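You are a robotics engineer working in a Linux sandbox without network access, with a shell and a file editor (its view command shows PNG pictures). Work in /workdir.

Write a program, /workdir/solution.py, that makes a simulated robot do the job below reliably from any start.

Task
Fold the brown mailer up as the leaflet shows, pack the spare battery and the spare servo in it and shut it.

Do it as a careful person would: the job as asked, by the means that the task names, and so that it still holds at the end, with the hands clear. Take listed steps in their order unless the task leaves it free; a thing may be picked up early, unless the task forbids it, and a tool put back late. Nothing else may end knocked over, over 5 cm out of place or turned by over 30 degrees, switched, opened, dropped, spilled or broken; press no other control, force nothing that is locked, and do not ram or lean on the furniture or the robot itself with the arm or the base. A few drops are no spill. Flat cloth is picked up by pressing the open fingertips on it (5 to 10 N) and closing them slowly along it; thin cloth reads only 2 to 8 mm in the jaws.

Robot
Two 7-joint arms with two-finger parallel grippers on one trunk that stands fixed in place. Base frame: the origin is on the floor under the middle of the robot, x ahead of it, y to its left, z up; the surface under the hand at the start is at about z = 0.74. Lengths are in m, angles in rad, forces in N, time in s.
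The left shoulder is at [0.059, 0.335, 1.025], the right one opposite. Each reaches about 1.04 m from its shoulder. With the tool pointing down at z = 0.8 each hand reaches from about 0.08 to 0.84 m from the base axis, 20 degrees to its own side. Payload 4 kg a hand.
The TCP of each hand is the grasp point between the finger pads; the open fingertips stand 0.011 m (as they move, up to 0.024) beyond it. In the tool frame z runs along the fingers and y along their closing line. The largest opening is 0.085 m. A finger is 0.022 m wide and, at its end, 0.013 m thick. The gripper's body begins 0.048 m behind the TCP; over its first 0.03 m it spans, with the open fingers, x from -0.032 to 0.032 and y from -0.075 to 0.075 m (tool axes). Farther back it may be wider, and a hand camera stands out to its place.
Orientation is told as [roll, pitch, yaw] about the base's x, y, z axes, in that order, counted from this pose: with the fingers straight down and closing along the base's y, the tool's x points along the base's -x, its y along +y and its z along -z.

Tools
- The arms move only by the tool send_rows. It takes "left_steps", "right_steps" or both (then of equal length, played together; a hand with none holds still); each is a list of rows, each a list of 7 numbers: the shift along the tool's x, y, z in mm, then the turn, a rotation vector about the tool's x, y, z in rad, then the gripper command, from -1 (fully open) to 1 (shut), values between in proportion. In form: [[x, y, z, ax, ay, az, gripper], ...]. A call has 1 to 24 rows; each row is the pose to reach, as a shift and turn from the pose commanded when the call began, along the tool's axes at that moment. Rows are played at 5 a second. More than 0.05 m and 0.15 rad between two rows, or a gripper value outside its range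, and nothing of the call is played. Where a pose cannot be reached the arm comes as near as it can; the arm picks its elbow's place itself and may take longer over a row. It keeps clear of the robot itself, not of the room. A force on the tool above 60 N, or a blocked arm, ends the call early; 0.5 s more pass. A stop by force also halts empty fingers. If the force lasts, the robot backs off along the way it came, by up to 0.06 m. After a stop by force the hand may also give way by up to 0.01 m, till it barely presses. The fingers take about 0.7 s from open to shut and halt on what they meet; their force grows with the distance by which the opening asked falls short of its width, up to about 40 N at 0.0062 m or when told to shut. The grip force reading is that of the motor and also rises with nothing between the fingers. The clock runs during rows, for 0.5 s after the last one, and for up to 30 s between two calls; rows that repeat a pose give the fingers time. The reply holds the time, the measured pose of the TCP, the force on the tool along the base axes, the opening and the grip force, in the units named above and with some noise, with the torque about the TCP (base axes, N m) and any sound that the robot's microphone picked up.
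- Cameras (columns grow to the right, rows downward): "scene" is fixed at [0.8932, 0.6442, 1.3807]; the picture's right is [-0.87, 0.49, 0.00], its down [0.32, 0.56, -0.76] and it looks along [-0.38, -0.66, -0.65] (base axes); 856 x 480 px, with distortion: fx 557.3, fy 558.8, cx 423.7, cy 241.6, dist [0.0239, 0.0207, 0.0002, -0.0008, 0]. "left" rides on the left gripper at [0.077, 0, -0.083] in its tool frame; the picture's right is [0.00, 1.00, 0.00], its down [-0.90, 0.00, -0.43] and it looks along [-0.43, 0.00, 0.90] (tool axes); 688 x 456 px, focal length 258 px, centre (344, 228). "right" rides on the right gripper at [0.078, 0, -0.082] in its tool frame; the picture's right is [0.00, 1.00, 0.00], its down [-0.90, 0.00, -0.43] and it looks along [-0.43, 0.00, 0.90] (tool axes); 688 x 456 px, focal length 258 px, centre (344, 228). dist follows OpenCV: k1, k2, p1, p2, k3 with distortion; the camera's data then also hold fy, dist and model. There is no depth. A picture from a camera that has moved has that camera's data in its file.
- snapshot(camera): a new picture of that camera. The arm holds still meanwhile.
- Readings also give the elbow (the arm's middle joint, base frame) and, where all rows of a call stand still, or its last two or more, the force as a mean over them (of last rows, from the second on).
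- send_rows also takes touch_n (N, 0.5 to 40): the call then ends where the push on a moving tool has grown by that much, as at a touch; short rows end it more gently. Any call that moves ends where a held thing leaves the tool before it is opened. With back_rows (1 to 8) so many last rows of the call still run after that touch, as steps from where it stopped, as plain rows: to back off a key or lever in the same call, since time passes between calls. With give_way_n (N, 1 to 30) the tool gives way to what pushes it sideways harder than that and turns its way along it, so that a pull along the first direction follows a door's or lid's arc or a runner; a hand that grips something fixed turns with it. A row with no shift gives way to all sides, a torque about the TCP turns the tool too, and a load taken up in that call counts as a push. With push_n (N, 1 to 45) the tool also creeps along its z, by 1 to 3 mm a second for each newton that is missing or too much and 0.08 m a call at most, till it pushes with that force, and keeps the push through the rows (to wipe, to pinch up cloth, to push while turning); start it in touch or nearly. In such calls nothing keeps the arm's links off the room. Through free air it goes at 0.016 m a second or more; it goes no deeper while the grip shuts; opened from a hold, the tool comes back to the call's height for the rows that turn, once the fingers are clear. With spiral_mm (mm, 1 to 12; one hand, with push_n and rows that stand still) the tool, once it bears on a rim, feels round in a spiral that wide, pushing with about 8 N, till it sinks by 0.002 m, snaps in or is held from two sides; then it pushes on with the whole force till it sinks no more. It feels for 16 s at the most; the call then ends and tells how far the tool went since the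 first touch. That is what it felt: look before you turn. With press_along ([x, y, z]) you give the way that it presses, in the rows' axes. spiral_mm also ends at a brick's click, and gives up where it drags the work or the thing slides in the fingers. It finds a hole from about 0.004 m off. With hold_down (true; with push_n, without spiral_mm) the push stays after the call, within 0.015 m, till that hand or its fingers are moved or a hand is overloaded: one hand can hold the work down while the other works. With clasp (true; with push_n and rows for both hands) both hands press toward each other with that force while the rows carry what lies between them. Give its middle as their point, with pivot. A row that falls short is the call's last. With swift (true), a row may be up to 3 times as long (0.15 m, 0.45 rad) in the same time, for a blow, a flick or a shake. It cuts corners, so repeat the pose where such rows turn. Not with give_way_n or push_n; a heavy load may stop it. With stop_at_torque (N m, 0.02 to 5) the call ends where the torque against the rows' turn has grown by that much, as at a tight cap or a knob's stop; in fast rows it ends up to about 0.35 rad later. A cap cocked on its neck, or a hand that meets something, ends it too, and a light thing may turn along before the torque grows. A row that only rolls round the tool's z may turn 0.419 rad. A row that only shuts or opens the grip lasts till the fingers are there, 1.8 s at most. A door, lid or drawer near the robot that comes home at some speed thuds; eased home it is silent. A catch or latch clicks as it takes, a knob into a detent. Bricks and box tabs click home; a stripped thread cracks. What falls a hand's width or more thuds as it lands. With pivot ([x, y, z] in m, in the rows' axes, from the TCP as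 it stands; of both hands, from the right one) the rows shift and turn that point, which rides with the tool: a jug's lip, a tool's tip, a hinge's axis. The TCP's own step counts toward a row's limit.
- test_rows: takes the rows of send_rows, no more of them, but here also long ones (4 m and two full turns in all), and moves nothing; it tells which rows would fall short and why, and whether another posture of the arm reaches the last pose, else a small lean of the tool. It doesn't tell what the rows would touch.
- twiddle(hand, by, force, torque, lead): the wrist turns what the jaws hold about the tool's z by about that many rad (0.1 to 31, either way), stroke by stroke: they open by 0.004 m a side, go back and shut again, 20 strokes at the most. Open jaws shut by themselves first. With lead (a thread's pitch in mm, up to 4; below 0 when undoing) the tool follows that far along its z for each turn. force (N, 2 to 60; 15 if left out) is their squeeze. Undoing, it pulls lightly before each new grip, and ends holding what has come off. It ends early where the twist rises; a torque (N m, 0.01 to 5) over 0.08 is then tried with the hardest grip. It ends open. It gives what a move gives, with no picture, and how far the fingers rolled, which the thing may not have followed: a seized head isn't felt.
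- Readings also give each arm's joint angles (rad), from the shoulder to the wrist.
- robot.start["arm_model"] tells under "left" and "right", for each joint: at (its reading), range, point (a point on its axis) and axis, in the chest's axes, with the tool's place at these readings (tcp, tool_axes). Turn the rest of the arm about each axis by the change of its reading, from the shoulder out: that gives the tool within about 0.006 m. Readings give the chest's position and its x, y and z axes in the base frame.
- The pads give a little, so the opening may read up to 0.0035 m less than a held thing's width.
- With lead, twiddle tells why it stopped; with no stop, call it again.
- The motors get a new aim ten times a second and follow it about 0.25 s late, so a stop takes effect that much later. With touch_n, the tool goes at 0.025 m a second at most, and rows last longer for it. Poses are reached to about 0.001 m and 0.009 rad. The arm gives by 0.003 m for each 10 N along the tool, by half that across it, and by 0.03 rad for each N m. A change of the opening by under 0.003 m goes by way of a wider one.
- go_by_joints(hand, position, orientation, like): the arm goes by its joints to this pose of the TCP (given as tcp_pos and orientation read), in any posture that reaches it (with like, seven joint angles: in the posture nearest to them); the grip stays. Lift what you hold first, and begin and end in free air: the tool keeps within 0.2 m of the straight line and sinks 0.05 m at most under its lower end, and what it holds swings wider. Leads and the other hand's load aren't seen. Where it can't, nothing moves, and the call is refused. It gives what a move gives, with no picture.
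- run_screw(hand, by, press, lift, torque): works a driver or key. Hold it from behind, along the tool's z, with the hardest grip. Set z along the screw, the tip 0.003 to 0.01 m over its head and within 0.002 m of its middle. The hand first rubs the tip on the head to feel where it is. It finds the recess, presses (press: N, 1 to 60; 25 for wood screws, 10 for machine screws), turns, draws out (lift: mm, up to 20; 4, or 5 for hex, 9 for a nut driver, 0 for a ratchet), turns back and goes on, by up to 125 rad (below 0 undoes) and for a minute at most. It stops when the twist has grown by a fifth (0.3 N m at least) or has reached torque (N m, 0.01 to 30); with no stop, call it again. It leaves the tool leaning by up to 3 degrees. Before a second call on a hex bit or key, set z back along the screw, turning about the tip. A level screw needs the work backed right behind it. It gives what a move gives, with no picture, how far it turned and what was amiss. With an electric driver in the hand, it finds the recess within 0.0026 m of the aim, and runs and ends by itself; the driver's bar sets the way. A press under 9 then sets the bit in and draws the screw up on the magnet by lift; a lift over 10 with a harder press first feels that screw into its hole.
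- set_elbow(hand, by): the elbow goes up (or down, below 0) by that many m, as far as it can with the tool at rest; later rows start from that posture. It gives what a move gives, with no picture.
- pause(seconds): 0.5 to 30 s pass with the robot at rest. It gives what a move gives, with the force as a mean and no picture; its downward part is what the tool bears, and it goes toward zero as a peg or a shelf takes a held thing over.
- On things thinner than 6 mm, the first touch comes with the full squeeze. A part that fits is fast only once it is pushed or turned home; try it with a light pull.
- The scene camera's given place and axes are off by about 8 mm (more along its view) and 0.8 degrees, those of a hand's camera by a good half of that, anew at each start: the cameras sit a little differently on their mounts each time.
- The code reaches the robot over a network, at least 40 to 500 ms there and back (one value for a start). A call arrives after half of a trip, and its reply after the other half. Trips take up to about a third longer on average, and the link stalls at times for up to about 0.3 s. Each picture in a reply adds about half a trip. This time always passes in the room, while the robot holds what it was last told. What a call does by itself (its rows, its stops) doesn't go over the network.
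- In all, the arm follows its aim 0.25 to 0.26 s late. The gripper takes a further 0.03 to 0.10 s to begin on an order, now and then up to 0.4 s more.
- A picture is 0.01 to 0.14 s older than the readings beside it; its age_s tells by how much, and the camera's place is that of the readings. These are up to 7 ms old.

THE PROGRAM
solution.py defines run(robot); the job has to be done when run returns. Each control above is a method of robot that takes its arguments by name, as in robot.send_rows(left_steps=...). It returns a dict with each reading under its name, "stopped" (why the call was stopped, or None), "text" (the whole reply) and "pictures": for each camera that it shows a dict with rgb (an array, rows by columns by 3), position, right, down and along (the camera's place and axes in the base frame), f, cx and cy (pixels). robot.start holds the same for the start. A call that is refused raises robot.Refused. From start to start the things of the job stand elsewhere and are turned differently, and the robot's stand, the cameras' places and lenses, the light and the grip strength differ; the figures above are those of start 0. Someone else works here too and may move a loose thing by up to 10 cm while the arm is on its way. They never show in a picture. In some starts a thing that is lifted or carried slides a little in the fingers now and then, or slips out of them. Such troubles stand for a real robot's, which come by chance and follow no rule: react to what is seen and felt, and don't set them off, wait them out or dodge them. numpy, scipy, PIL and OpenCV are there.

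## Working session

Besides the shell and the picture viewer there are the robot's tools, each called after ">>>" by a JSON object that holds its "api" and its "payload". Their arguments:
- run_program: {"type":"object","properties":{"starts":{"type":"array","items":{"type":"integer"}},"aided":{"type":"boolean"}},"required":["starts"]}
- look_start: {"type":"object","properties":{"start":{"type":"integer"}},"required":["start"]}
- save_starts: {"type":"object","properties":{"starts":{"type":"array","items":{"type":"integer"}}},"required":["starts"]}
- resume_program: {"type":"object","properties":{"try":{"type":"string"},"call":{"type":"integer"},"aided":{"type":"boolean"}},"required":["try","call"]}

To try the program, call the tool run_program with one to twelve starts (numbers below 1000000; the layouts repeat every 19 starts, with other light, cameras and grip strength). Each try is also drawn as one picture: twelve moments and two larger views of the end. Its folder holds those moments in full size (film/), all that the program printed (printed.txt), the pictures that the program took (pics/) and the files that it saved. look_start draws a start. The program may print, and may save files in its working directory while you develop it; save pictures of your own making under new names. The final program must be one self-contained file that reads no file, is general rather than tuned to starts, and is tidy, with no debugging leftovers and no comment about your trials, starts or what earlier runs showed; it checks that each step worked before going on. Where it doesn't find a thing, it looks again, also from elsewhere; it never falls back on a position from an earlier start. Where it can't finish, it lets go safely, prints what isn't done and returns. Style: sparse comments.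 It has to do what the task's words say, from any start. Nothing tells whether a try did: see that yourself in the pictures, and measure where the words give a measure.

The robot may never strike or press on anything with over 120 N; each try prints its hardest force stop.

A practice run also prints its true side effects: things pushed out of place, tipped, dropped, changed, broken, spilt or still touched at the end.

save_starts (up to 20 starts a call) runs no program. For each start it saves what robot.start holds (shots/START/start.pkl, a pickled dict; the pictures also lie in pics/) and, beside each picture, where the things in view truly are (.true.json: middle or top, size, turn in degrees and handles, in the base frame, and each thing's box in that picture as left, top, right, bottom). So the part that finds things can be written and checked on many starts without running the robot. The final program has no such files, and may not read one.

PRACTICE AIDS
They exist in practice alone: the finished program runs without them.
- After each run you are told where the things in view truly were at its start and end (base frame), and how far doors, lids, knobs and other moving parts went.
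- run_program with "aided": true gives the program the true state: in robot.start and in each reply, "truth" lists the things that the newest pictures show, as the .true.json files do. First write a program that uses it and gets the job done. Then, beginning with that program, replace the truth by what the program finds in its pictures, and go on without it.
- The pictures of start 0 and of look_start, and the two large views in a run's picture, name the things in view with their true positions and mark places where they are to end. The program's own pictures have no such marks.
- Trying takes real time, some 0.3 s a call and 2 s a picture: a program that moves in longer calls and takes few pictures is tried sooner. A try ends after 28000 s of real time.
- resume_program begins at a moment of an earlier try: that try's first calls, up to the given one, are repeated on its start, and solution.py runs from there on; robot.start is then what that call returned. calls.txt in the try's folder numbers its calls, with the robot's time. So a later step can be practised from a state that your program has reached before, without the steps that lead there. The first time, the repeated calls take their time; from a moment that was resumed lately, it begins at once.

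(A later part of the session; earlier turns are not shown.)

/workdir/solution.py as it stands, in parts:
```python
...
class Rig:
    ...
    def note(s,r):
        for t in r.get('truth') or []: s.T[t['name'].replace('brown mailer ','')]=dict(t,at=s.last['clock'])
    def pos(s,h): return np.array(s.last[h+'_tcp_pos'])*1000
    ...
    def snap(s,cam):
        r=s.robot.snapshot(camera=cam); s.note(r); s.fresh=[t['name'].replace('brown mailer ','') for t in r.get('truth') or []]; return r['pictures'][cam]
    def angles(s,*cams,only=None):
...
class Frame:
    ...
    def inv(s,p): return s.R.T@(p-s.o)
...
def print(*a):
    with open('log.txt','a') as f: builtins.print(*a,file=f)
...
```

View /workdir/tmp/a.png

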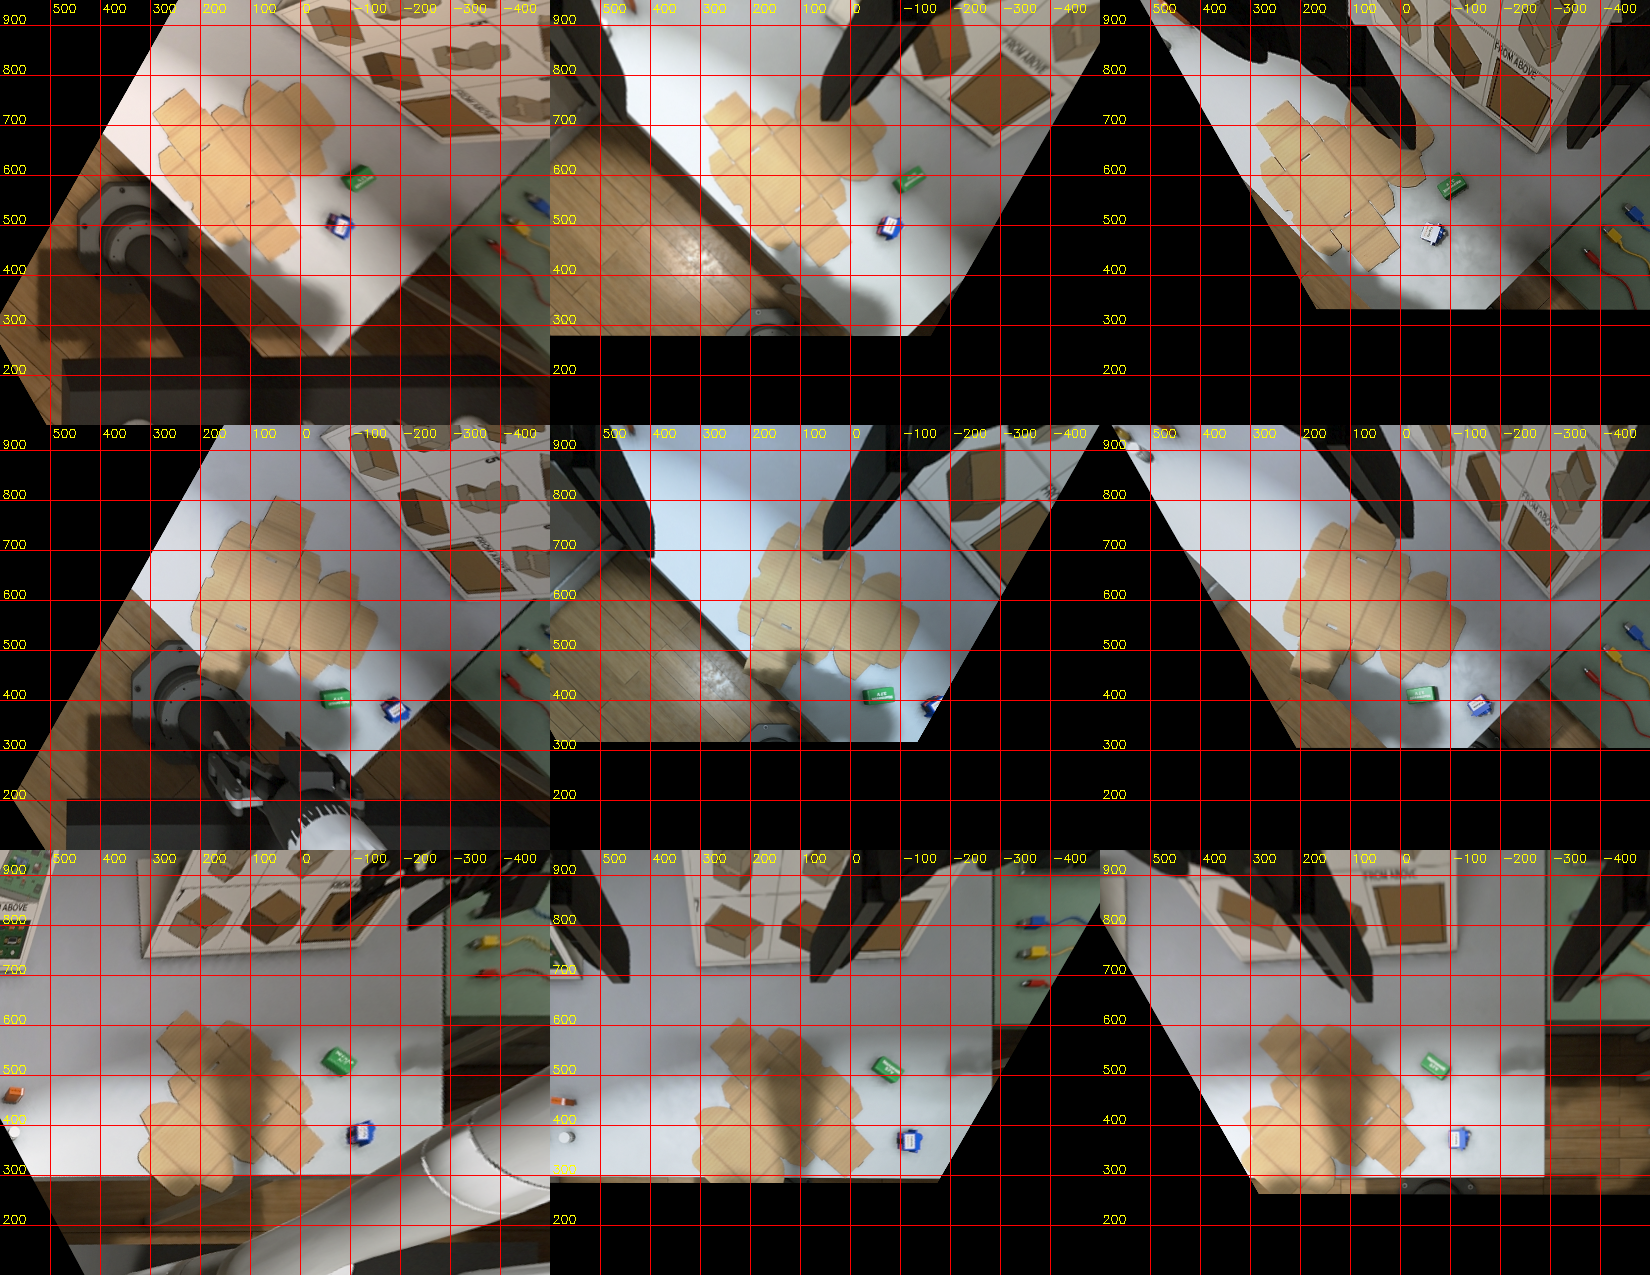

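```bash
cd /workdir
python3 - <<'EOF'
import pickle,numpy as np
s=pickle.load(open('/workdir/shots/16/start.pkl','rb'))
print(s.keys()); m=s['arm_model']['left']
print(np.degrees(m['range']).round()); print(np.array(m['point'])); print(np.array(m['axis'])); print(m['at'],m['tcp'])
for k in range(19):
    s=pickle.load(open(f'/workdir/shots/{k}/start.pkl','rb')); print(k,s['left_tcp_pos'],s['right_tcp_pos'],np.round(s['left_orientation'],2),s['pictures']['left']['f'],s['pictures']['right']['f'],[x for x in s['pictures']['left'] if x not in('rgb','position','right','down','along','f','cx','cy')],s['chest position'])
EOF
grep -h -m3 -A3 "test_rows" -r runs/*/replies.txt | head
```

```text
dict_keys(['stopped', 'text', 'clock', 'left_tcp_pos', 'left_orientation', 'left_ft_force', 'left_ft_torque', 'left_finger_gap', 'left_grasp_force', 'left_joint angles', 'left_elbow', 'right_tcp_pos', 'right_orientation', 'right_ft_force', 'right_ft_torque', 'right_finger_gap', 'right_grasp_force', 'right_joint angles', 'right_elbow', 'chest position', 'chest axes', 'pictures', 'arm_model'])
[[-175.  175.]
 [-126.  126.]
 [-175.  175.]
 [   2.  145.]
 [-175.  175.]
 [-117.  117.]
 [-175.  175.]]
[[ 0.06    0.33   -0.1284]
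 [ 0.0581  0.335   0.    ]
 [ 0.1342  0.3703  0.193 ]
 [ 0.21    0.3941  0.388 ]
 [ 0.3913  0.2937  0.365 ]
 [ 0.4847  0.2454  0.3523]
 [ 0.485   0.245   0.1848]]
[[ 0.000e+00  0.000e+00 -1.000e+00]
 [-3.503e-01  9.366e-01  0.000e+00]
 [ 3.724e-01  1.393e-01  9.176e-01]
 [ 4.059e-01  8.647e-01 -2.960e-01]
 [ 8.824e-01 -4.551e-01 -1.194e-01]
 [ 4.583e-01  8.888e-01  1.000e-04]
 [ 2.300e-03 -1.100e-03 -1.000e+00]]
[-0.35797, 0.40893, -0.83968, 1.41441, 0.30281, 1.44862, 2.66529] [0.4854, 0.2449, 0.0428]
0 [0.4744, 0.2649, 1.065] [0.5093, -0.1892, 1.0009] [0. 0. 0.] 257.7 257.7 ['age_s'] [0.0002, 0.0001, 1.0249]
1 [0.5266, 0.134, 1.0037] [0.5579, -0.5113, 1.0068] [0. 0. 0.] 257.7 257.7 ['age_s'] [-0.0001, 0.0, 1.0248]
2 [0.5212, 0.1541, 1.0232] [0.4805, -0.2541, 1.0018] [0. 0. 0.] 257.7 257.7 ['age_s'] [-0.0, 0.0, 1.025]
3 [0.4305, 0.4559, 1.0748] [0.3737, -0.0415, 1.0222] [0. 0. 0.] 257.7 257.7 ['age_s'] [-0.0, 0.0, 1.0249]
4 [0.4948, 0.2244, 1.0502] [0.4928, -0.2297, 1.0126] [0. 0. 0.] 257.7 257.7 ['age_s'] [0.0001, 0.0001, 1.0248]
5 [0.4799, 0.2548, 1.0678] [0.447, -0.1074, 1.0332] [0. 0. 0.] 257.7 257.7 ['age_s'] [0.0001, 0.0001, 1.0246]
6 [0.5356, 0.3817, 0.9751] [0.5233, -0.1452, 1.0114] [0. 0. 0.] 257.7 257.7 ['age_s'] [-0.0001, 0.0001, 1.0246]
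7 [0.525, 0.2654, 1.0121] [0.4471, -0.1075, 1.045] [0. 0. 0.] 257.7 257.7 ['age_s'] [0.0, 0.0002, 1.0247]
8 [0.4983, 0.2171, 1.0169] [0.4249, -0.1762, 1.0671] [0. 0. 0.] 257.7 257.7 ['age_s'] [-0.0001, 0.0001, 1.0249]
9 [0.4939, 0.2264, 1.0031] [0.4994, -0.2139, 1.0619] [0. 0. 0.] 257.7 257.7 ['age_s'] [-0.0001, -0.0, 1.0247]
10 [0.5088, 0.1918, 1.0493] [0.4439, -0.1193, 1.0696] [-0. -0.  0.] 257.7 257.7 ['age_s'] [0.0, 0.0001, 1.0246]
11 [0.5544, 0.3948, 1.0122] [0.4498, -0.0947, 1.0725] [0. 0. 0.] 257.7 257.7 ['age_s'] [0.0002, 0.0002, 1.0247]
12 [0.4856, 0.2437, 1.0037] [0.5327, -0.1079, 1.0134] [0. 0. 0.] 257.7 257.7 ['age_s'] [0.0001, 0.0002, 1.0246]
13 [0.5136, 0.3598, 1.0578] [0.5212, -0.1537, 0.9746] [-0. -0.  0.] 257.7 257.7 ['age_s'] [-0.0001, -0.0, 1.0248]
14 [0.4535, 0.0753, 1.0239] [0.47, -0.2734, 1.0367] [0. 0. 0.] 257.7 257.7 ['age_s'] [0.0, 0.0001, 1.0249]
15 [0.5331, 0.4184, 1.0253] [0.3743, -0.0372, 1.0613] [0. 0. 0.] 257.7 257.7 ['age_s'] [0.0, -0.0001, 1.0247]
16 [0.4853, 0.2451, 1.0677] [0.5185, -0.162, 1.031] [-0. -0.  0.] 257.7 257.7 ['age_s'] [0.0001, 0.0001, 1.0247]
17 [0.5099, 0.3907, 0.986] [0.4409, -0.1307, 1.0765] [0. 0. 0.] 257.7 257.7 ['age_s'] [-0.0001, -0.0001, 1.0249]
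18 [0.3756, 0.0198, 1.0278] [0.4823, -0.401, 1.066] [0. 0. 0.] 257.7 257.7 ['age_s'] [0.0, 0.0001, 1.0247]
```

```bash
cd /workdir && ls runs/030_start18/pics/*.png | xargs -n1 basename | tr '\n' ' '; echo; ls runs/055_start18/pics/*.png | xargs -n1 basename | tr '\n' ' '; cat tmp/m.py; df -h /workdir | tail -1; free -g | head -2
```

```text
094_left.png 095_right.png 096_scene.png 100_left.png 101_right.png 102_scene.png 109_left.png 110_right.png 116_right.png 120_right.png 122_right.png 123_right.png 128_right.png 130_right.png 131_scene.png 133_left.png 134_right.png 140_left.png 143_left.png 146_left.png 147_left.png 151_left.png 154_left.png 155_scene.png 
306_left.png 307_right.png 310_right.png 313_left.png 317_left.png 319_left.png 321_left.png 324_left.png 326_left.png 327_right.png 330_left.png 333_right.png 337_right.png 340_right.png 343_right.png 346_right.png 348_right.png 350_right.png 353_right.png 354_left.png 355_right.png 356_scene.png 357_right.png 362_right.png 363_left.png 365_right.png 366_left.png 368_right.png 369_left.png 371_right.png 372_left.png 374_right.png 375_left.png 377_right.png 378_left.png 380_right.png 381_left.png 384_right.png 385_left.png 387_right.png 388_left.png 390_right.png 391_left.png 394_right.png 395_left.png 396_scene.png 398_right.png 399_left.png 402_left.png 403_right.png 404_scene.png import sys,cv2,numpy as np
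fs=sys.argv[1:]; ims=[cv2.imread(f) for f in fs]
h=max(i.shape[0] for i in ims); w=max(i.shape[1] for i in ims)
ims=[cv2.copyMakeBorder(i,0,h-i.shape[0],0,w-i.shape[1],cv2.BORDER_CONSTANT) for i in ims]
if len(ims)%2: ims.append(ims[0]*0)
cv2.imwrite('/workdir/tmp/a.png',np.vstack([np.hstack(ims[i:i+2]) for i in range(0,len(ims),2)]))
/dev/vda        252G  2.1G   80G   3% /
               total        used        free      shared  buff/cache   available
Mem:               3           0           3           0           0           3
```

```bash
cd /workdir && cat > tmp/m3.py <<'EOF'
import sys,cv2,numpy as np
fs=sys.argv[1:]; ims=[cv2.resize(cv2.imread(f),(516,342),interpolation=cv2.INTER_AREA) for f in fs]
for i,f in zip(ims,fs): cv2.putText(i,f.split('/')[-1],(4,14),0,.5,(0,255,255))
while len(ims)%3: ims.append(ims[0]*0)
cv2.imwrite('/workdir/tmp/a.png',np.vstack([np.hstack(ims[i:i+3]) for i in range(0,len(ims),3)]))
EOF
A=runs/030_start18/pics; B=runs/055_start18/pics; python3 tmp/m3.py $A/109_left.png $A/116_right.png $A/123_right.png $A/130_right.png $A/133_left.png $A/154_left.png $B/310_right.png $B/313_left.png $B/324_left.png $B/348_right.png $B/354_left.png $B/355_right.png
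```

```text
(no output)
```

View /workdir/tmp/a.png

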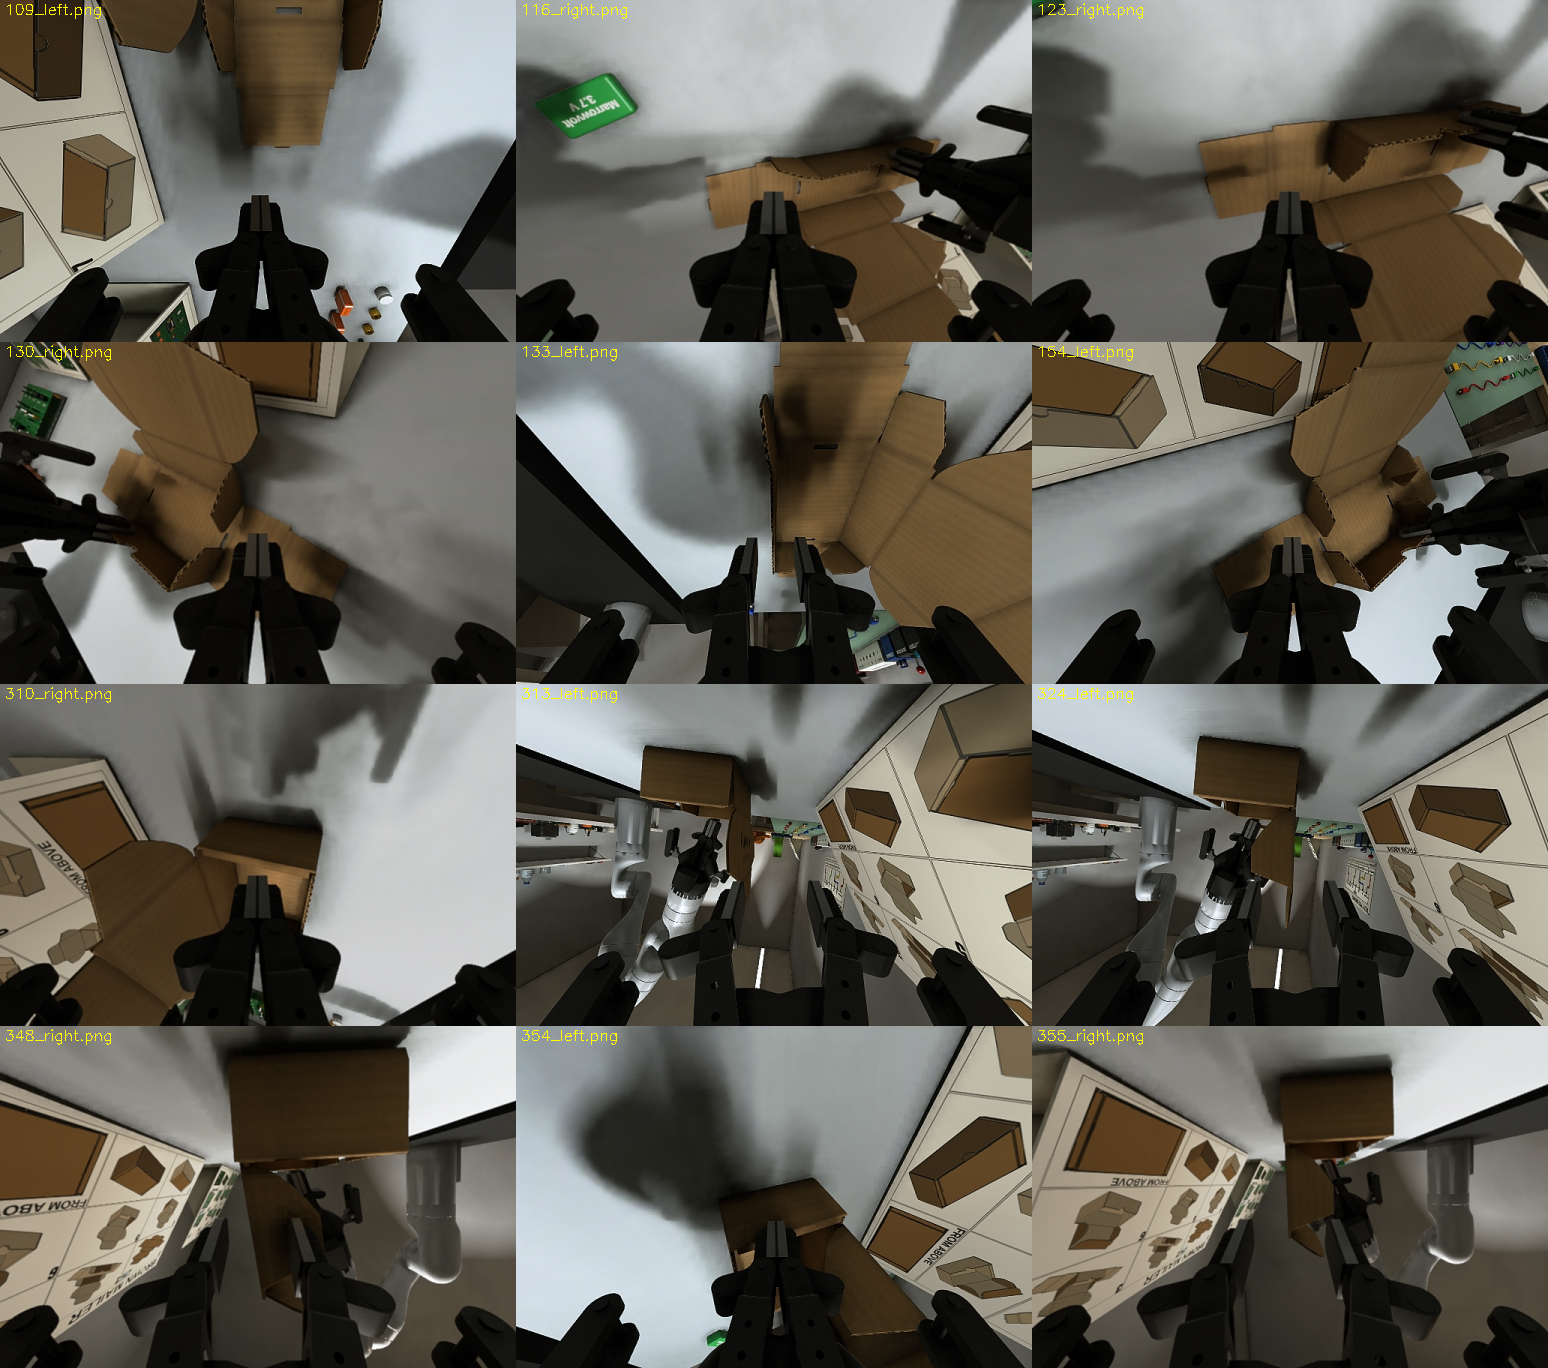

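```bash
mkdir -p /workdir/src && cd /workdir && cat > src/a_geometry.py <<'EOF'
"""Folds the brown mailer, packs the battery and the servo in it and shuts it.

Lengths are in mm and angles in degrees. The mailer's frame has its origin under the middle
of its floor, x to the right and y toward the lid. A side is +1 for right and -1 for left,
for the hands as for the flaps. A pose is (TCP position, tool axes, finger gap).
"""
import itertools

import cv2
import numpy as np
from scipy.spatial.transform import Rotation

X, Y, Z = np.eye(3)
RIGHT, LEFT = SIDES = 1, -1
NAME = {RIGHT: 'right', LEFT: 'left'}
DOWN = np.diag([-1., 1., -1.])
TIP = np.array([(i * x, j * y, z) for x, y, z in ((11, 6.5, 0), (7.5, 13, -6)) for i in SIDES for j in SIDES])


class Failed(Exception):
    pass


def V(*a):
    return np.array(a, float)


def cosd(a):
    return np.cos(np.radians(a))


def sind(a):
    return np.sin(np.radians(a))


def wrap(a):
    return (a + 180) % 360 - 180


def norm(v):
    return float(np.linalg.norm(v))


def unit(v):
    return np.asarray(v, float) / norm(v)


def rotvec(v):
    return cv2.Rodrigues(np.asarray(v, float))[0]


def rot(axis, a):
    return rotvec(unit(axis) * np.radians(a))


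def turn_of(R):
    return Rotation.from_matrix(R).as_rotvec()


def sweep(a, b, step):
    return list(np.linspace(a, b, int(np.ceil(abs(b - a) / step)) + 1))


def keyed(keys, step):
    """Keyframes filled in so that their first three numbers change by small steps."""
    keys = np.array(keys, float)
    out = [keys[0]]
    for a, b in zip(keys, keys[1:]):
        n = int(max(1, np.ceil(np.abs(b - a)[:3].sum() / step)))
        out += [a + (b - a) * k / n for k in range(1, n + 1)]
    return out


class Frame:
    def __init__(self, x, y, yaw, z):
        self.origin, self.yaw, self.R = V(x, y, z), yaw, rot(Z, yaw)

    def to_base(self, p):
        return self.origin + np.asarray(p, float) @ self.R.T

    def from_base(self, p):
        return (p - self.origin) @ self.R

    def pose(self, pose):
        return self.to_base(pose[0]), self.R @ pose[1], pose[2]

    def moved(self, dx, dy, dyaw=0, dz=0):
        return Frame(self.origin[0] + dx, self.origin[1] + dy, self.yaw + dyaw, self.origin[2] + dz)


def hand(heading, lean_x=0, lean_y=0, side=RIGHT):
    """Tool axes with the camera's side at this heading and the wrist leaning toward +x, +y; mirrored for LEFT."""
    if side == LEFT:
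        heading, lean_x = 180 - heading, -lean_x
    return rotvec(np.radians([-lean_y, lean_x, 0])) @ rot(Z, heading - 180) @ DOWN


def heading_and_lean(R):
    axis = np.cross(Z, -R[:, 2])
    lean = axis * np.arctan2(norm(axis), -R[2, 2]) / max(norm(axis), 1e-9)
    x = rotvec(-lean) @ R[:, 0]
    return np.degrees(np.arctan2(x[1], x[0])), lean


def tip_length(gap):
    return float(np.interp(gap, [0, 10, 20, 40, 60, 85], [24, 24.3, 24.1, 22.5, 19, 11]))


def put(tip, R, gap=0, at=(0, 0)):
    """The pose that brings the point `at` of the fingertips' plane to `tip`."""
    return np.array(tip, float) - R @ V(at[0], at[1], tip_length(gap)), R, gap


def shifted(pose, *by):
    return pose[0] + V(*by), pose[1], pose[2]


def opened(pose, gap):
    return pose[0], pose[1], gap


def hand_boxes(gap):
    """The hand's bulk as boxes in tool axes."""
    t, g = tip_length(gap), gap / 2
    finger = [(11, g, g + 6.5, t - 37.5, t), (7.5, g + 6.5, g + 13, t - 39, t - 6), (13.5, g + 1, g + 31, t - 58, t - 39),
              (19.5, max(2, g - 12), g + 16, -60, t - 45), (19.5, 42, 75, -98, -36)]
    boxes = [((-x, s * y0, z0), (x, s * y1, z1)) for s in SIDES for x, y0, y1, z0, z1 in finger]
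    boxes += [((-32, -42, -100), (32, 42, -48)), ((-44, -44, -330), (44, 44, -100)),
              ((36, -15, -128), (101, 15, -82)), ((36, -46, -195), (88, 46, -150))]
    return np.array([list(itertools.product(*zip(*box))) for box in boxes], float)


EOF
cat > src/b_arms.py <<'EOF'
class Chain:
    """One arm's kinematics, for telling which way its wrist has to turn."""
    REST = V(-.2, .4, -.5, 1.6, .2, 1.3, 0)

    def __init__(self, start, side):
        model, chest = start['arm_model'][NAME[side]], V(*start['chest position']) * 1000
        self.at, self.limits = np.array(model['at']), np.array(model['range'])
        self.points = np.array(model['point']) * 1000 + chest
        self.axes = [unit(a) for a in model['axis']]
        self.tcp = np.array(model['tcp']) * 1000 + chest
        self.R = rotvec(turn_of(np.array(model['tool_axes']).T))
        self.shoulder = self.points[1]

    def forward(self, q):
        R, t, points, axes = np.eye(3), np.zeros(3), [], []
        for point, axis, angle in zip(self.points, self.axes, q - self.at):
            points.append(R @ point + t)
            axes.append(R @ axis)
            R = R @ rotvec(axis * angle)
            t = points[-1] - R @ point
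        return R @ self.tcp + t, R @ self.R, np.array(points), np.array(axes)

    def follow(self, q, poses, steps=3):
        q = np.array(q, float)
        for (p, R, _), _ in itertools.product(poses, range(steps)):
            tcp, tool, points, axes = self.forward(q)
            J = np.vstack([np.cross(axes, tcp - points).T / 300, axes.T])
            inverse = J.T @ np.linalg.inv(J @ J.T + 1e-2 * np.eye(6))
            pull = V(.1, 0, .1, 0, .1, 0, 0) * (self.REST - q)
            dq = inverse @ (np.r_[(p - tcp) / 300, turn_of(R @ tool.T)] - J @ pull) + pull
            q += dq / max(1, 2 * np.abs(dq).max())
        return q

    def stretch(self, p, R):
        return np.linalg.norm(p - 311 * R[:, 2] - self.shoulder, axis=-1)


class Arms:
    def __init__(self, robot):
        self.robot, self.reply, self.aim, self.heard = robot, robot.start, {}, ''
        self.chain = {s: Chain(robot.start, s) for s in SIDES}
        for s in SIDES:
            self.aim[s] = self.pose(s)

    def read(self, s, what):
        return np.array(self.reply[NAME[s] + '_' + what], float)

    def force(self, s):
        return self.read(s, 'ft_force')

    def gap(self, s):
        return float(self.read(s, 'finger_gap')) * 1000

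    def pose(self, s):
        R = Rotation.from_euler('xyz', self.read(s, 'orientation')).as_matrix() @ DOWN
        return self.read(s, 'tcp_pos') * 1000, R, min(85, self.gap(s))

    def tip(self, s):
        p, R, gap = self.pose(s)
        return p + R[:, 2] * tip_length(gap)

    def sync(self, s):
        self.aim[s] = opened(self.pose(s), self.aim[s][2])

    def wait(self, seconds):
        self.reply = self.robot.pause(seconds=seconds)

    def fill(self, paths, step):
        """Rows for the hands in step with each other; a shorter path waits at its end."""
        rows, last = {s: [] for s in paths}, {s: self.aim[s] for s in paths}
        for i in range(max(map(len, paths.values()))):
            goal = {s: path[min(i, len(path) - 1)] for s, path in paths.items()}
            turn = {s: turn_of(last[s][1].T @ goal[s][1]) for s in paths}
            n = int(max(max(norm(goal[s][0] - last[s][0]) / step, norm(turn[s]) / .14) for s in paths)) + 1
            for s, k in itertools.product(paths, np.arange(1, n + 1) / n):
                (p0, R0, g0), (p1, _, g1) = last[s], goal[s]
                rows[s].append((p0 + (p1 - p0) * k, R0 @ rotvec(turn[s] * k), g0 + (g1 - g0) * k))
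            last = goal
        return rows

    def steps(self, rows):
        return {NAME[s] + '_steps': [[*map(float, self.aim[s][1].T @ (p - self.aim[s][0])),
                                      *map(float, turn_of(self.aim[s][1].T @ R)), float(np.clip(1 - gap / 42.5, -1, 1))]
                                     for p, R, gap in path] for s, path in rows.items()}

    def play(self, paths, step=25, **options):
        """Runs the hands through their poses; returns why it ended early, if it did."""
        rows, self.heard = self.fill(paths, step), ''
        while any(rows.values()):
            batch = {s: path[:24] for s, path in rows.items()}
            self.reply = self.robot.send_rows(**self.steps(batch), **options)
            text, stopped = self.reply['text'], self.reply['stopped']
            self.heard += ' '.join(line for line in text.splitlines() if line.startswith('heard'))
            self.aim.update({s: path[-1] for s, path in batch.items()})
            stopped = stopped or ('out of reach' if 'out of reach' in text else None)
            if stopped or 'push_n' in options:
                for s in rows:
                    self.sync(s)
            if stopped and ('held thing left' not in stopped or options):
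                return stopped
            if stopped:
                done = max(1, int(re.search(r'row (\d+)', stopped).group(1)) - 1)
                rest = {s: path[done:] or path[-1:] for s, path in rows.items()}
                rows = self.fill(rest, 48)
            else:
                rows = {s: path[24:] for s, path in rows.items()}
        return None

    def glide(self, s, goal, top, spin):
        """Up to `top`, across while turning, and down to the goal."""
        (p0, R0, g0), (p1, R1, g1) = self.aim[s], goal
        (a0, lean0), (a1, lean1) = heading_and_lean(R0), heading_and_lean(R1)
        turn, top = wrap(a1 - a0) + 360 * spin, max(top, p0[2], p1[2])
        a, b = V(*p0[:2], top), V(*p1[:2], top)
        n = int(max(norm(b - a) / 42, (abs(np.radians(turn)) + norm(lean1 - lean0)) / .135)) + 1
        path = [(V(*p0[:2], z), R0, g0) for z in sweep(p0[2], top, 42)[1:]]
        path += [(a + (b - a) * k, rotvec(lean0 + (lean1 - lean0) * k) @ hand(a0 + turn * k), g0 + (g1 - g0) * k)
                 for k in np.arange(1, n + 1) / n]
        return path + [(V(*p1[:2], z), R1, g1) for z in sweep(top, p1[2], 35)[1:]]

    def reach(self, goals, top=0):
        """Moves through free air, turning each hand the way that its last joint allows."""
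        paths = {}
        for s, goal in goals.items():
            paths[s] = self.glide(s, goal, top, 0)
            roll = self.chain[s].follow(self.read(s, 'joint angles'), paths[s][::-2][::-1])[6]
            if abs(roll) > np.pi:
                paths[s] = self.glide(s, goal, top, -s * int(np.sign(roll)))
        stopped = self.play(paths, 48)
        if stopped == 'out of reach':
            stopped = self.play({s: self.glide(s, goal, top, 0) for s, goal in goals.items()}, 48)
        if stopped:
            raise Failed('a hand did not get to its place: ' + stopped)

    def bear(self, s, force):
        """Pushes straight down and keeps that push while the other hand works."""
        self.play({s: [self.aim[s]] * 8}, push_n=force, hold_down=True, press_along=(-Z @ self.aim[s][1]).tolist())

    def lift(self, *sides, by=60, gap=None):
        """Takes the load off, opens if asked to, and rises."""
        paths = {}
        for s in sides:
            load = self.force(s) * (norm(self.force(s)) > 3)
            free = shifted(self.aim[s], *load * V(.8, .8, .4))
            paths[s] = [shifted(self.aim[s], *load * V(.4, .4, .2)), free, free]
            if gap is not None:
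                free = opened(free, gap)
                paths[s] += [free, free]
            paths[s] += [shifted(free, 0, 0, z) for z in (4, 12, by)]
        self.play(paths)
        for s in sides:
            self.sync(s)


EOF
sed -i 's/^import itertools$/import itertools\nimport re/' src/a_geometry.py
cat > dev/probe.py <<'EOF'
import builtins, pickle, time
np.set_printoptions(precision=1, suppress=True, linewidth=200)
def log(*a):
    with open('log.txt', 'a') as f: builtins.print(*a, file=f)
class Spy:
    "dev only: records replies, truth and the hands' poses per picture"
    def __init__(s, robot): s.r = robot; s.start = robot.start; s.Refused = robot.Refused; s.last = robot.start; s.shots = []; s.T = {}; s.n = 0; s.tag = ''; s.note(robot.start)
    def note(s, r):
        for t in r.get('truth') or []: s.T[t['name'].replace('brown mailer ', '')] = dict(t, at=s.last['clock'])
    def __getattr__(s, name):
        def call(**kw):
            r = getattr(s.r, name)(**kw); s.n += 1
            if name == 'snapshot':
                s.note(r); cam = kw['camera']
                s.shots.append(dict(cam=cam, n=s.n, tag=s.tag, truth=r.get('truth'), pic={k: v for k, v in r['pictures'][cam].items() if k != 'rgb'},
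                                    reply={k: v for k, v in s.last.items() if k not in ('pictures', 'text', 'truth', 'arm_model')}))
                pickle.dump(s.shots, open('shots.pkl', 'wb'))
            else:
                if name != 'test_rows': s.last = r
                open('replies.txt', 'a').write('--- %d %s %s %s\n%s\n' % (s.n, s.tag, name, {k: (len(v) if k.endswith('steps') else v) for k, v in kw.items()}, r['text']))
            return r
        return call
EOF
cat > dev/s1.py <<'EOF'
def run(robot):
    robot = Spy(robot); arms = Arms(robot)
    def both(goals, top=0):
        for s in SIDES:
            log(NAME[s], 'guess', np.degrees(arms.chain[s].follow(arms.read(s, 'joint angles'), arms.glide(s, goals[s], top, 0)[::-2][::-1])))
        arms.reach(goals, top)
        for s in SIDES: robot.snapshot(camera=NAME[s]); log(NAME[s], 'got  ', np.degrees(arms.read(s, 'joint angles')))
    both({s: (V(340, -s * 190 + 40, 1090), hand(180), 85) for s in SIDES})
    both({s: (V(420, -s * 190 + 40, 1060), hand(180 - s * 90), 85) for s in SIDES})
    both({s: (V(500, -s * 170 + 40, 1030), hand(0), 85) for s in SIDES})
    m = robot.T['brown mailer']; F = Frame(m['centre'][0] * 1000, m['centre'][1] * 1000, m['yaw'], 740); c = F.to_base((0, 50, 0))
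    both({s: (c + V(0, -s * 110, 190), hand(-s * 90, -8, -s * 8), 85) for s in SIDES})
    s = LEFT
    arms.reach({s: put(F.to_base((0, 0, 25)), hand(-s * 90)), -s: shifted(arms.aim[-s], 0, s * 100, 0)})
    for k in range(2):
        arms.play({s: [shifted(arms.aim[s], 0, 0, -35)]}, step=2, touch_n=3); arms.wait(.5)
        log('touch', arms.tip(s), arms.force(s), arms.reply['stopped'])
        arms.play({s: [shifted(arms.aim[s], 0, 0, 15)]})
    arms.lift(s)
EOF
cat > b.sh <<'EOF'
#!/bin/bash
cd /workdir; F=""; for n in "$@"; do F="$F dev/$n.py"; done; cat src/*.py $F > solution.py; python3 -m py_compile solution.py && python3 -m pyflakes solution.py 2>/dev/null
EOF
chmod +x b.sh; ./b.sh probe s1
```

```text
(no output)
```

>>> {"api": "run_program", "payload": {"starts": [0,9], "aided": true}}

```text
start 0: the program ran to its end; ended at 27 s after 20 calls; force stops 0; side effects: none; picture: runs/056_start0/film.png
truly, at the start (base frame, m): brown mailer middle [0.591, 0.149, 0.741], turned -142.0 degrees; spare battery middle [0.586, -0.105, 0.748], turned 123.0 degrees; brown mailer inside top [0.593, 0.146, 0.743], turned -142.0 degrees; spare servo middle [0.492, -0.068, 0.749], turned 160.0 degrees; red plug middle [0.446, -0.38, 0.746], turned -45.0 degrees; brown mailer right lid wing middle [0.611, -0.017, 0.741], turned to 0.0 degrees (shut 90.0, open 0.0); brown mailer front wall middle [0.547, 0.207, 0.741], turned to 0.0 degrees (shut 90.0, open 0.0); brown mailer right front ear middle [0.472, 0.148, 0.741], turned to -0.0 degrees (shut 90.0, open 0.0); yellow plug middle [0.489, -0.42, 0.746], turned -45.0 degrees; brown mailer right back ear middle [0.559, 0.035, 0.741], turned to 0.0 degrees (shut 90.0, open 0.0); brown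 mailer left front ear middle [0.623, 0.264, 0.741], turned to -0.0 degrees (shut 90.0, open 0.0); brown mailer right inner wall middle [0.461, 0.05, 0.741], turned to -0.0 degrees (shut 90.0, open 0.0); brown mailer right wall top middle [0.484, 0.067, 0.741], turned to -0.0 degrees (shut 90.0, open 0.0); brown mailer right outer wall middle [0.508, 0.085, 0.741], turned to -0.0 degrees (shut 90.0, open 0.0); blue plug middle [0.531, -0.463, 0.746], turned -45.0 degrees; brown mailer tuck flap middle [0.72, -0.019, 0.741], turned to -0.0 degrees (shut 90.0, open 0.0)
truly, at the end (base frame, m): brown mailer middle [0.591, 0.149, 0.741], turned -142.0 degrees; spare battery middle [0.586, -0.105, 0.748], turned 123.0 degrees; brown mailer inside top [0.594, 0.146, 0.743], turned -142.0 degrees; spare servo middle [0.492, -0.068, 0.749], turned 160.0 degrees; brown mailer front wall middle [0.547, 0.207, 0.742], turned to 0.0 degrees (shut 90.0, open 0.0); brown mailer back wall middle [0.636, 0.091, 0.742], turned to 0.0 degrees (shut 90.0, open 0.0); brown mailer right outer wall middle [0.508, 0.085, 0.742], turned to 0.0 degrees (shut 90.0, open 0.0); brown mailer left outer wall middle [0.674, 0.213, 0.742], turned to 0.0 degrees (shut 90.0, open 0.0); brown mailer right front ear middle [0.472, 0.148, 0.742], turned to 0.0 degrees (shut 90.0, open 0.0); brown mailer right back ear middle [0.56, 0.035, 0.742], turned to 0.0 degrees (shut 90.0, open 0.0); brown mailer left front ear middle [0.623, 0.264, 0.742], turned to 0.0 degrees (shut 90.0, open 0.0); brown mailer left back ear middle [0.71, 0.15, 0.742], turned to 0.0 degrees (shut 90.0, open 0.0); brown mailer right wall top middle [0.484, 0.067, 0.742], turned to -0.0 degrees (shut 90.0, open 0.0); brown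 mailer left wall top middle [0.698, 0.231, 0.742], turned to -0.0 degrees (shut 90.0, open 0.0); brown mailer lid middle [0.679, 0.035, 0.742], turned to -0.0 degrees (shut 90.0, open 0.0); brown mailer right inner wall middle [0.461, 0.049, 0.742], turned to -0.0 degrees (shut 90.0, open 0.0)
truly, parts that move: brown mailer right lid wing turns from 90 (shut) to 0 (open) degrees: 0 at the start, 0 to 0 on the way, 0 at the end; brown mailer front wall turns from 90 (shut) to 0 (open) degrees: 0 at the start, 0 to 0 on the way, 0 at the end; brown mailer right front ear turns from 90 (shut) to 0 (open) degrees: -0 at the start, -0 to -0 on the way, 0 at the end; brown mailer right back ear turns from 90 (shut) to 0 (open) degrees: 0 at the start, 0 to 0 on the way, 0 at the end; brown mailer left front ear turns from 90 (shut) to 0 (open) degrees: -0 at the start, -0 to -0 on the way, 0 at the end; brown mailer right inner wall turns from 90 (shut) to 0 (open) degrees: -0 at the start, -0 to -0 on the way, -0 at the end; brown mailer right wall top turns from 90 (shut) to 0 (open) degrees: -0 at the start, -0 to -0 on the way, -0 at the end; brown mailer right outer wall turns from 90 (shut) to 0 (open) degrees: -0 at the start, -0 to -0 on the way, 0 at the end

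start 9: the program ran to its end; ended at 27 s after 20 calls; force stops 0; side effects: none; picture: runs/056_start9/film.png
truly, at the start (base frame, m): brown mailer middle [0.612, 0.101, 0.741], turned 156.0 degrees; spare battery middle [0.411, -0.047, 0.748], turned 98.0 degrees; brown mailer inside top [0.61, 0.097, 0.743], turned 156.0 degrees; spare servo middle [0.389, -0.161, 0.749], turned 123.0 degrees; brown mailer right front ear middle [0.555, 0.205, 0.741], turned to -0.0 degrees (shut 90.0, open 0.0); brown mailer right inner wall middle [0.463, 0.168, 0.741], turned to -0.0 degrees (shut 90.0, open 0.0); brown mailer right wall top middle [0.489, 0.156, 0.741], turned to -0.0 degrees (shut 90.0, open 0.0); brown mailer right outer wall middle [0.516, 0.144, 0.741], turned to -0.0 degrees (shut 90.0, open 0.0); brown mailer right back ear middle [0.496, 0.074, 0.741], turned to 0.0 degrees (shut 90.0, open 0.0); brown mailer front wall middle [0.642, 0.167, 0.741], turned to 0.0 degrees (shut 90.0, open 0.0); brown mailer back wall middle [0.582, 0.034, 0.741], turned to -0.0 degrees (shut 90.0, open 0.0); brown mailer tuck flap middle [0.525, -0.093, 0.741], turned to -0.0 degrees (shut 90.0, open 0.0); brown mailer right lid wing middle [0.474, 0.004, 0.741], turned to 0.0 degrees (shut 90.0, open 0.0); red plug middle [0.446, -0.38, 0.746], turned -45.0 degrees; brown mailer left front ear middle [0.728, 0.127, 0.741], turned to -0.0 degrees (shut 90.0, open 0.0); brown mailer lid middle [0.553, -0.031, 0.741], turned to -0.0 degrees (shut 90.0, open 0.0)
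truly, at the end (base frame, m): brown mailer middle [0.612, 0.101, 0.741], turned 156.0 degrees; spare battery middle [0.411, -0.047, 0.748], turned 98.0 degrees; brown mailer inside top [0.61, 0.097, 0.743], turned 156.0 degrees; spare servo middle [0.389, -0.161, 0.749], turned 123.0 degrees; brown mailer front wall middle [0.642, 0.167, 0.742], turned to 0.0 degrees (shut 90.0, open 0.0); brown mailer back wall middle [0.582, 0.034, 0.741], turned to 0.0 degrees (shut 90.0, open 0.0); brown mailer right outer wall middle [0.516, 0.144, 0.742], turned to 0.0 degrees (shut 90.0, open 0.0); brown mailer left outer wall middle [0.708, 0.057, 0.742], turned to 0.0 degrees (shut 90.0, open 0.0); brown mailer right front ear middle [0.555, 0.205, 0.742], turned to 0.0 degrees (shut 90.0, open 0.0); brown mailer left front ear middle [0.728, 0.127, 0.742], turned to 0.0 degrees (shut 90.0, open 0.0); brown mailer right back ear middle [0.496, 0.074, 0.742], turned to 0.0 degrees (shut 90.0, open 0.0); brown mailer left back ear middle [0.669, -0.004, 0.742], turned to 0.0 degrees (shut 90.0, open 0.0); brown mailer right wall top middle [0.489, 0.156, 0.742], turned to -0.0 degrees (shut 90.0, open 0.0); brown mailer left wall top middle [0.735, 0.045, 0.742], turned to -0.0 degrees (shut 90.0, open 0.0); brown mailer lid middle [0.552, -0.031, 0.741], turned to -0.0 degrees (shut 90.0, open 0.0); brown mailer right inner wall middle [0.463, 0.168, 0.742], turned to -0.0 degrees (shut 90.0, open 0.0)
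truly, parts that move: brown mailer right front ear turns from 90 (shut) to 0 (open) degrees: -0 at the start, -0 to -0 on the way, 0 at the end; brown mailer right inner wall turns from 90 (shut) to 0 (open) degrees: -0 at the start, -0 to -0 on the way, -0 at the end; brown mailer right wall top turns from 90 (shut) to 0 (open) degrees: -0 at the start, -0 to -0 on the way, -0 at the end; brown mailer right outer wall turns from 90 (shut) to 0 (open) degrees: -0 at the start, -0 to -0 on the way, 0 at the end; brown mailer right back ear turns from 90 (shut) to 0 (open) degrees: 0 at the start, 0 to 0 on the way, 0 at the end; brown mailer front wall turns from 90 (shut) to 0 (open) degrees: 0 at the start, 0 to 0 on the way, 0 at the end; brown mailer back wall turns from 90 (shut) to 0 (open) degrees: -0 at the start, -0 to -0 on the way, 0 at the end; brown mailer tuck flap turns from 90 (shut) to 0 (open) degrees: -0 at the start, -0 to -0 on the way, -0 at the end
```

```bash
cd /workdir; cat runs/056*/log.txt; ls runs/056_start0/pics runs/056_start0
```

```text
right guess [ -8.3   5.6 -44.8  94.3   4.   81.7 143.1]
left guess [-13.2  -1.2 -31.5  99.4  -0.6  81.6 161.8]
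right got   [-19.1   7.9 -58.8  93.9   7.   81.9 139.5]
left got   [-13.5  -1.2 -32.1  99.3  -0.7  81.7 161.5]
right guess [  1.2  15.9 -33.4  88.1   8.8  78.6  54.7]
left guess [ -7.8  11.  -28.2  93.1   5.3  77.2  68.9]
right got   [ -2.2  16.8 -38.4  88.1  10.6  78.8  52.9]
left got   [ -5.7  11.1 -25.7  92.9   5.1  77.2  69.2]
right guess [  7.5  27.3 -27.4  77.   12.4  78.6 -34.7]
left guess [ -1.   23.1 -24.1  82.6   9.5  76.3 -23.6]
right got   [ 12.5  26.1 -19.3  77.4   8.8  78.  -31.9]
left got   [  8.6  21.6  -9.6  83.    3.6  75.6 -18.7]
right guess [  17.4   46.6  -25.    62.7   17.6   63.1 -130. ]
left guess [  -5.5   36.9  -22.2   80.4    8.3   55.4 -105.6]
right got   [  29.5   44.1    1.6   63.3   -4.8   61.9 -116.8]
left got   [ 11.4  34.7   6.9  81.3 -13.3  56.1 -89.2]
touch [591.6 149.3 743. ] [ 0.2  0.  -0.2] None
touch [591.3 148.9 742.9] [ 0.3 -0.4 -0.3] None
right guess [ -9.8   5.8 -46.6  94.2   4.3  81.8 142.7]
left guess [-24.5  -1.1 -42.5  99.1  -0.7  81.7 162.2]
right got   [-18.9   7.8 -58.3  94.1   6.7  81.8 139.9]
left got   [-48.2  -1.3 -64.9  98.8  -1.1  81.5 163.4]
right guess [  1.3  16.  -33.3  88.    8.9  78.7  54.6]
left guess [-10.5  11.5 -31.7  92.9   6.1  77.4  68. ]
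right got   [ -1.9  16.8 -38.3  88.   10.5  78.8  52.8]
left got   [-23.3  14.5 -49.1  92.5  11.2  78.2  62.7]
right guess [  7.5  27.4 -27.3  76.8  12.4  78.7 -34.6]
left guess [ -2.3  23.4 -26.3  82.5  10.4  76.5 -24.5]
right got   [ 12.7  26.2 -18.9  77.    8.4  78.3 -31.5]
left got   [ -3.6  23.9 -28.3  82.1  11.3  77.  -25.2]
right guess [  11.3   39.8  -25.5   76.1   15.7   56.7 -127.4]
left guess [  -1.    35.   -24.6   84.6   10.9   53.1 -114.1]
right got   [  26.2   37.2    1.5   76.7   -5.7   55.6 -112.4]
left got   [   8.8   32.6   -8.2   85.6   -1.1   52.1 -104.8]
touch [612.2 101.2 743. ] [-1.1  0.4  0.8] None
touch [612.5 100.8 742.9] [-0.3 -0.7  1. ] None
runs/056_start0:
calls.txt
film
film.png
log.txt
pics
printed.txt
replies.txt
shots.pkl
solution.py

runs/056_start0/pics:
000_left.json
000_left.png
000_right.json
000_right.png
000_scene.json
000_scene.png
002_right.json
002_right.png
003_left.json
003_left.png
006_right.json
006_right.png
007_left.json
007_left.png
009_right.json
009_right.png
010_left.json
010_left.png
013_right.json
013_right.png
014_left.json
014_left.png
```

```bash
cd /workdir && grep -A1 -B1 -i "touch" runs/056_start0/replies.txt | grep -v "^left\|^right\|^chest" | head -8; A=runs/056_start0/pics; python3 tmp/m3.py $A/002_right.png $A/003_left.png $A/006_right.png $A/007_left.png $A/009_right.png $A/010_left.png $A/013_right.png $A/014_left.png runs/056_start9/pics/010_left.png
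```

```text
--- 14  send_rows {'left_steps': 18, 'touch_n': 3}
clock: 18.9
--
--- 17  send_rows {'left_steps': 18, 'touch_n': 3}
clock: 23.4
```

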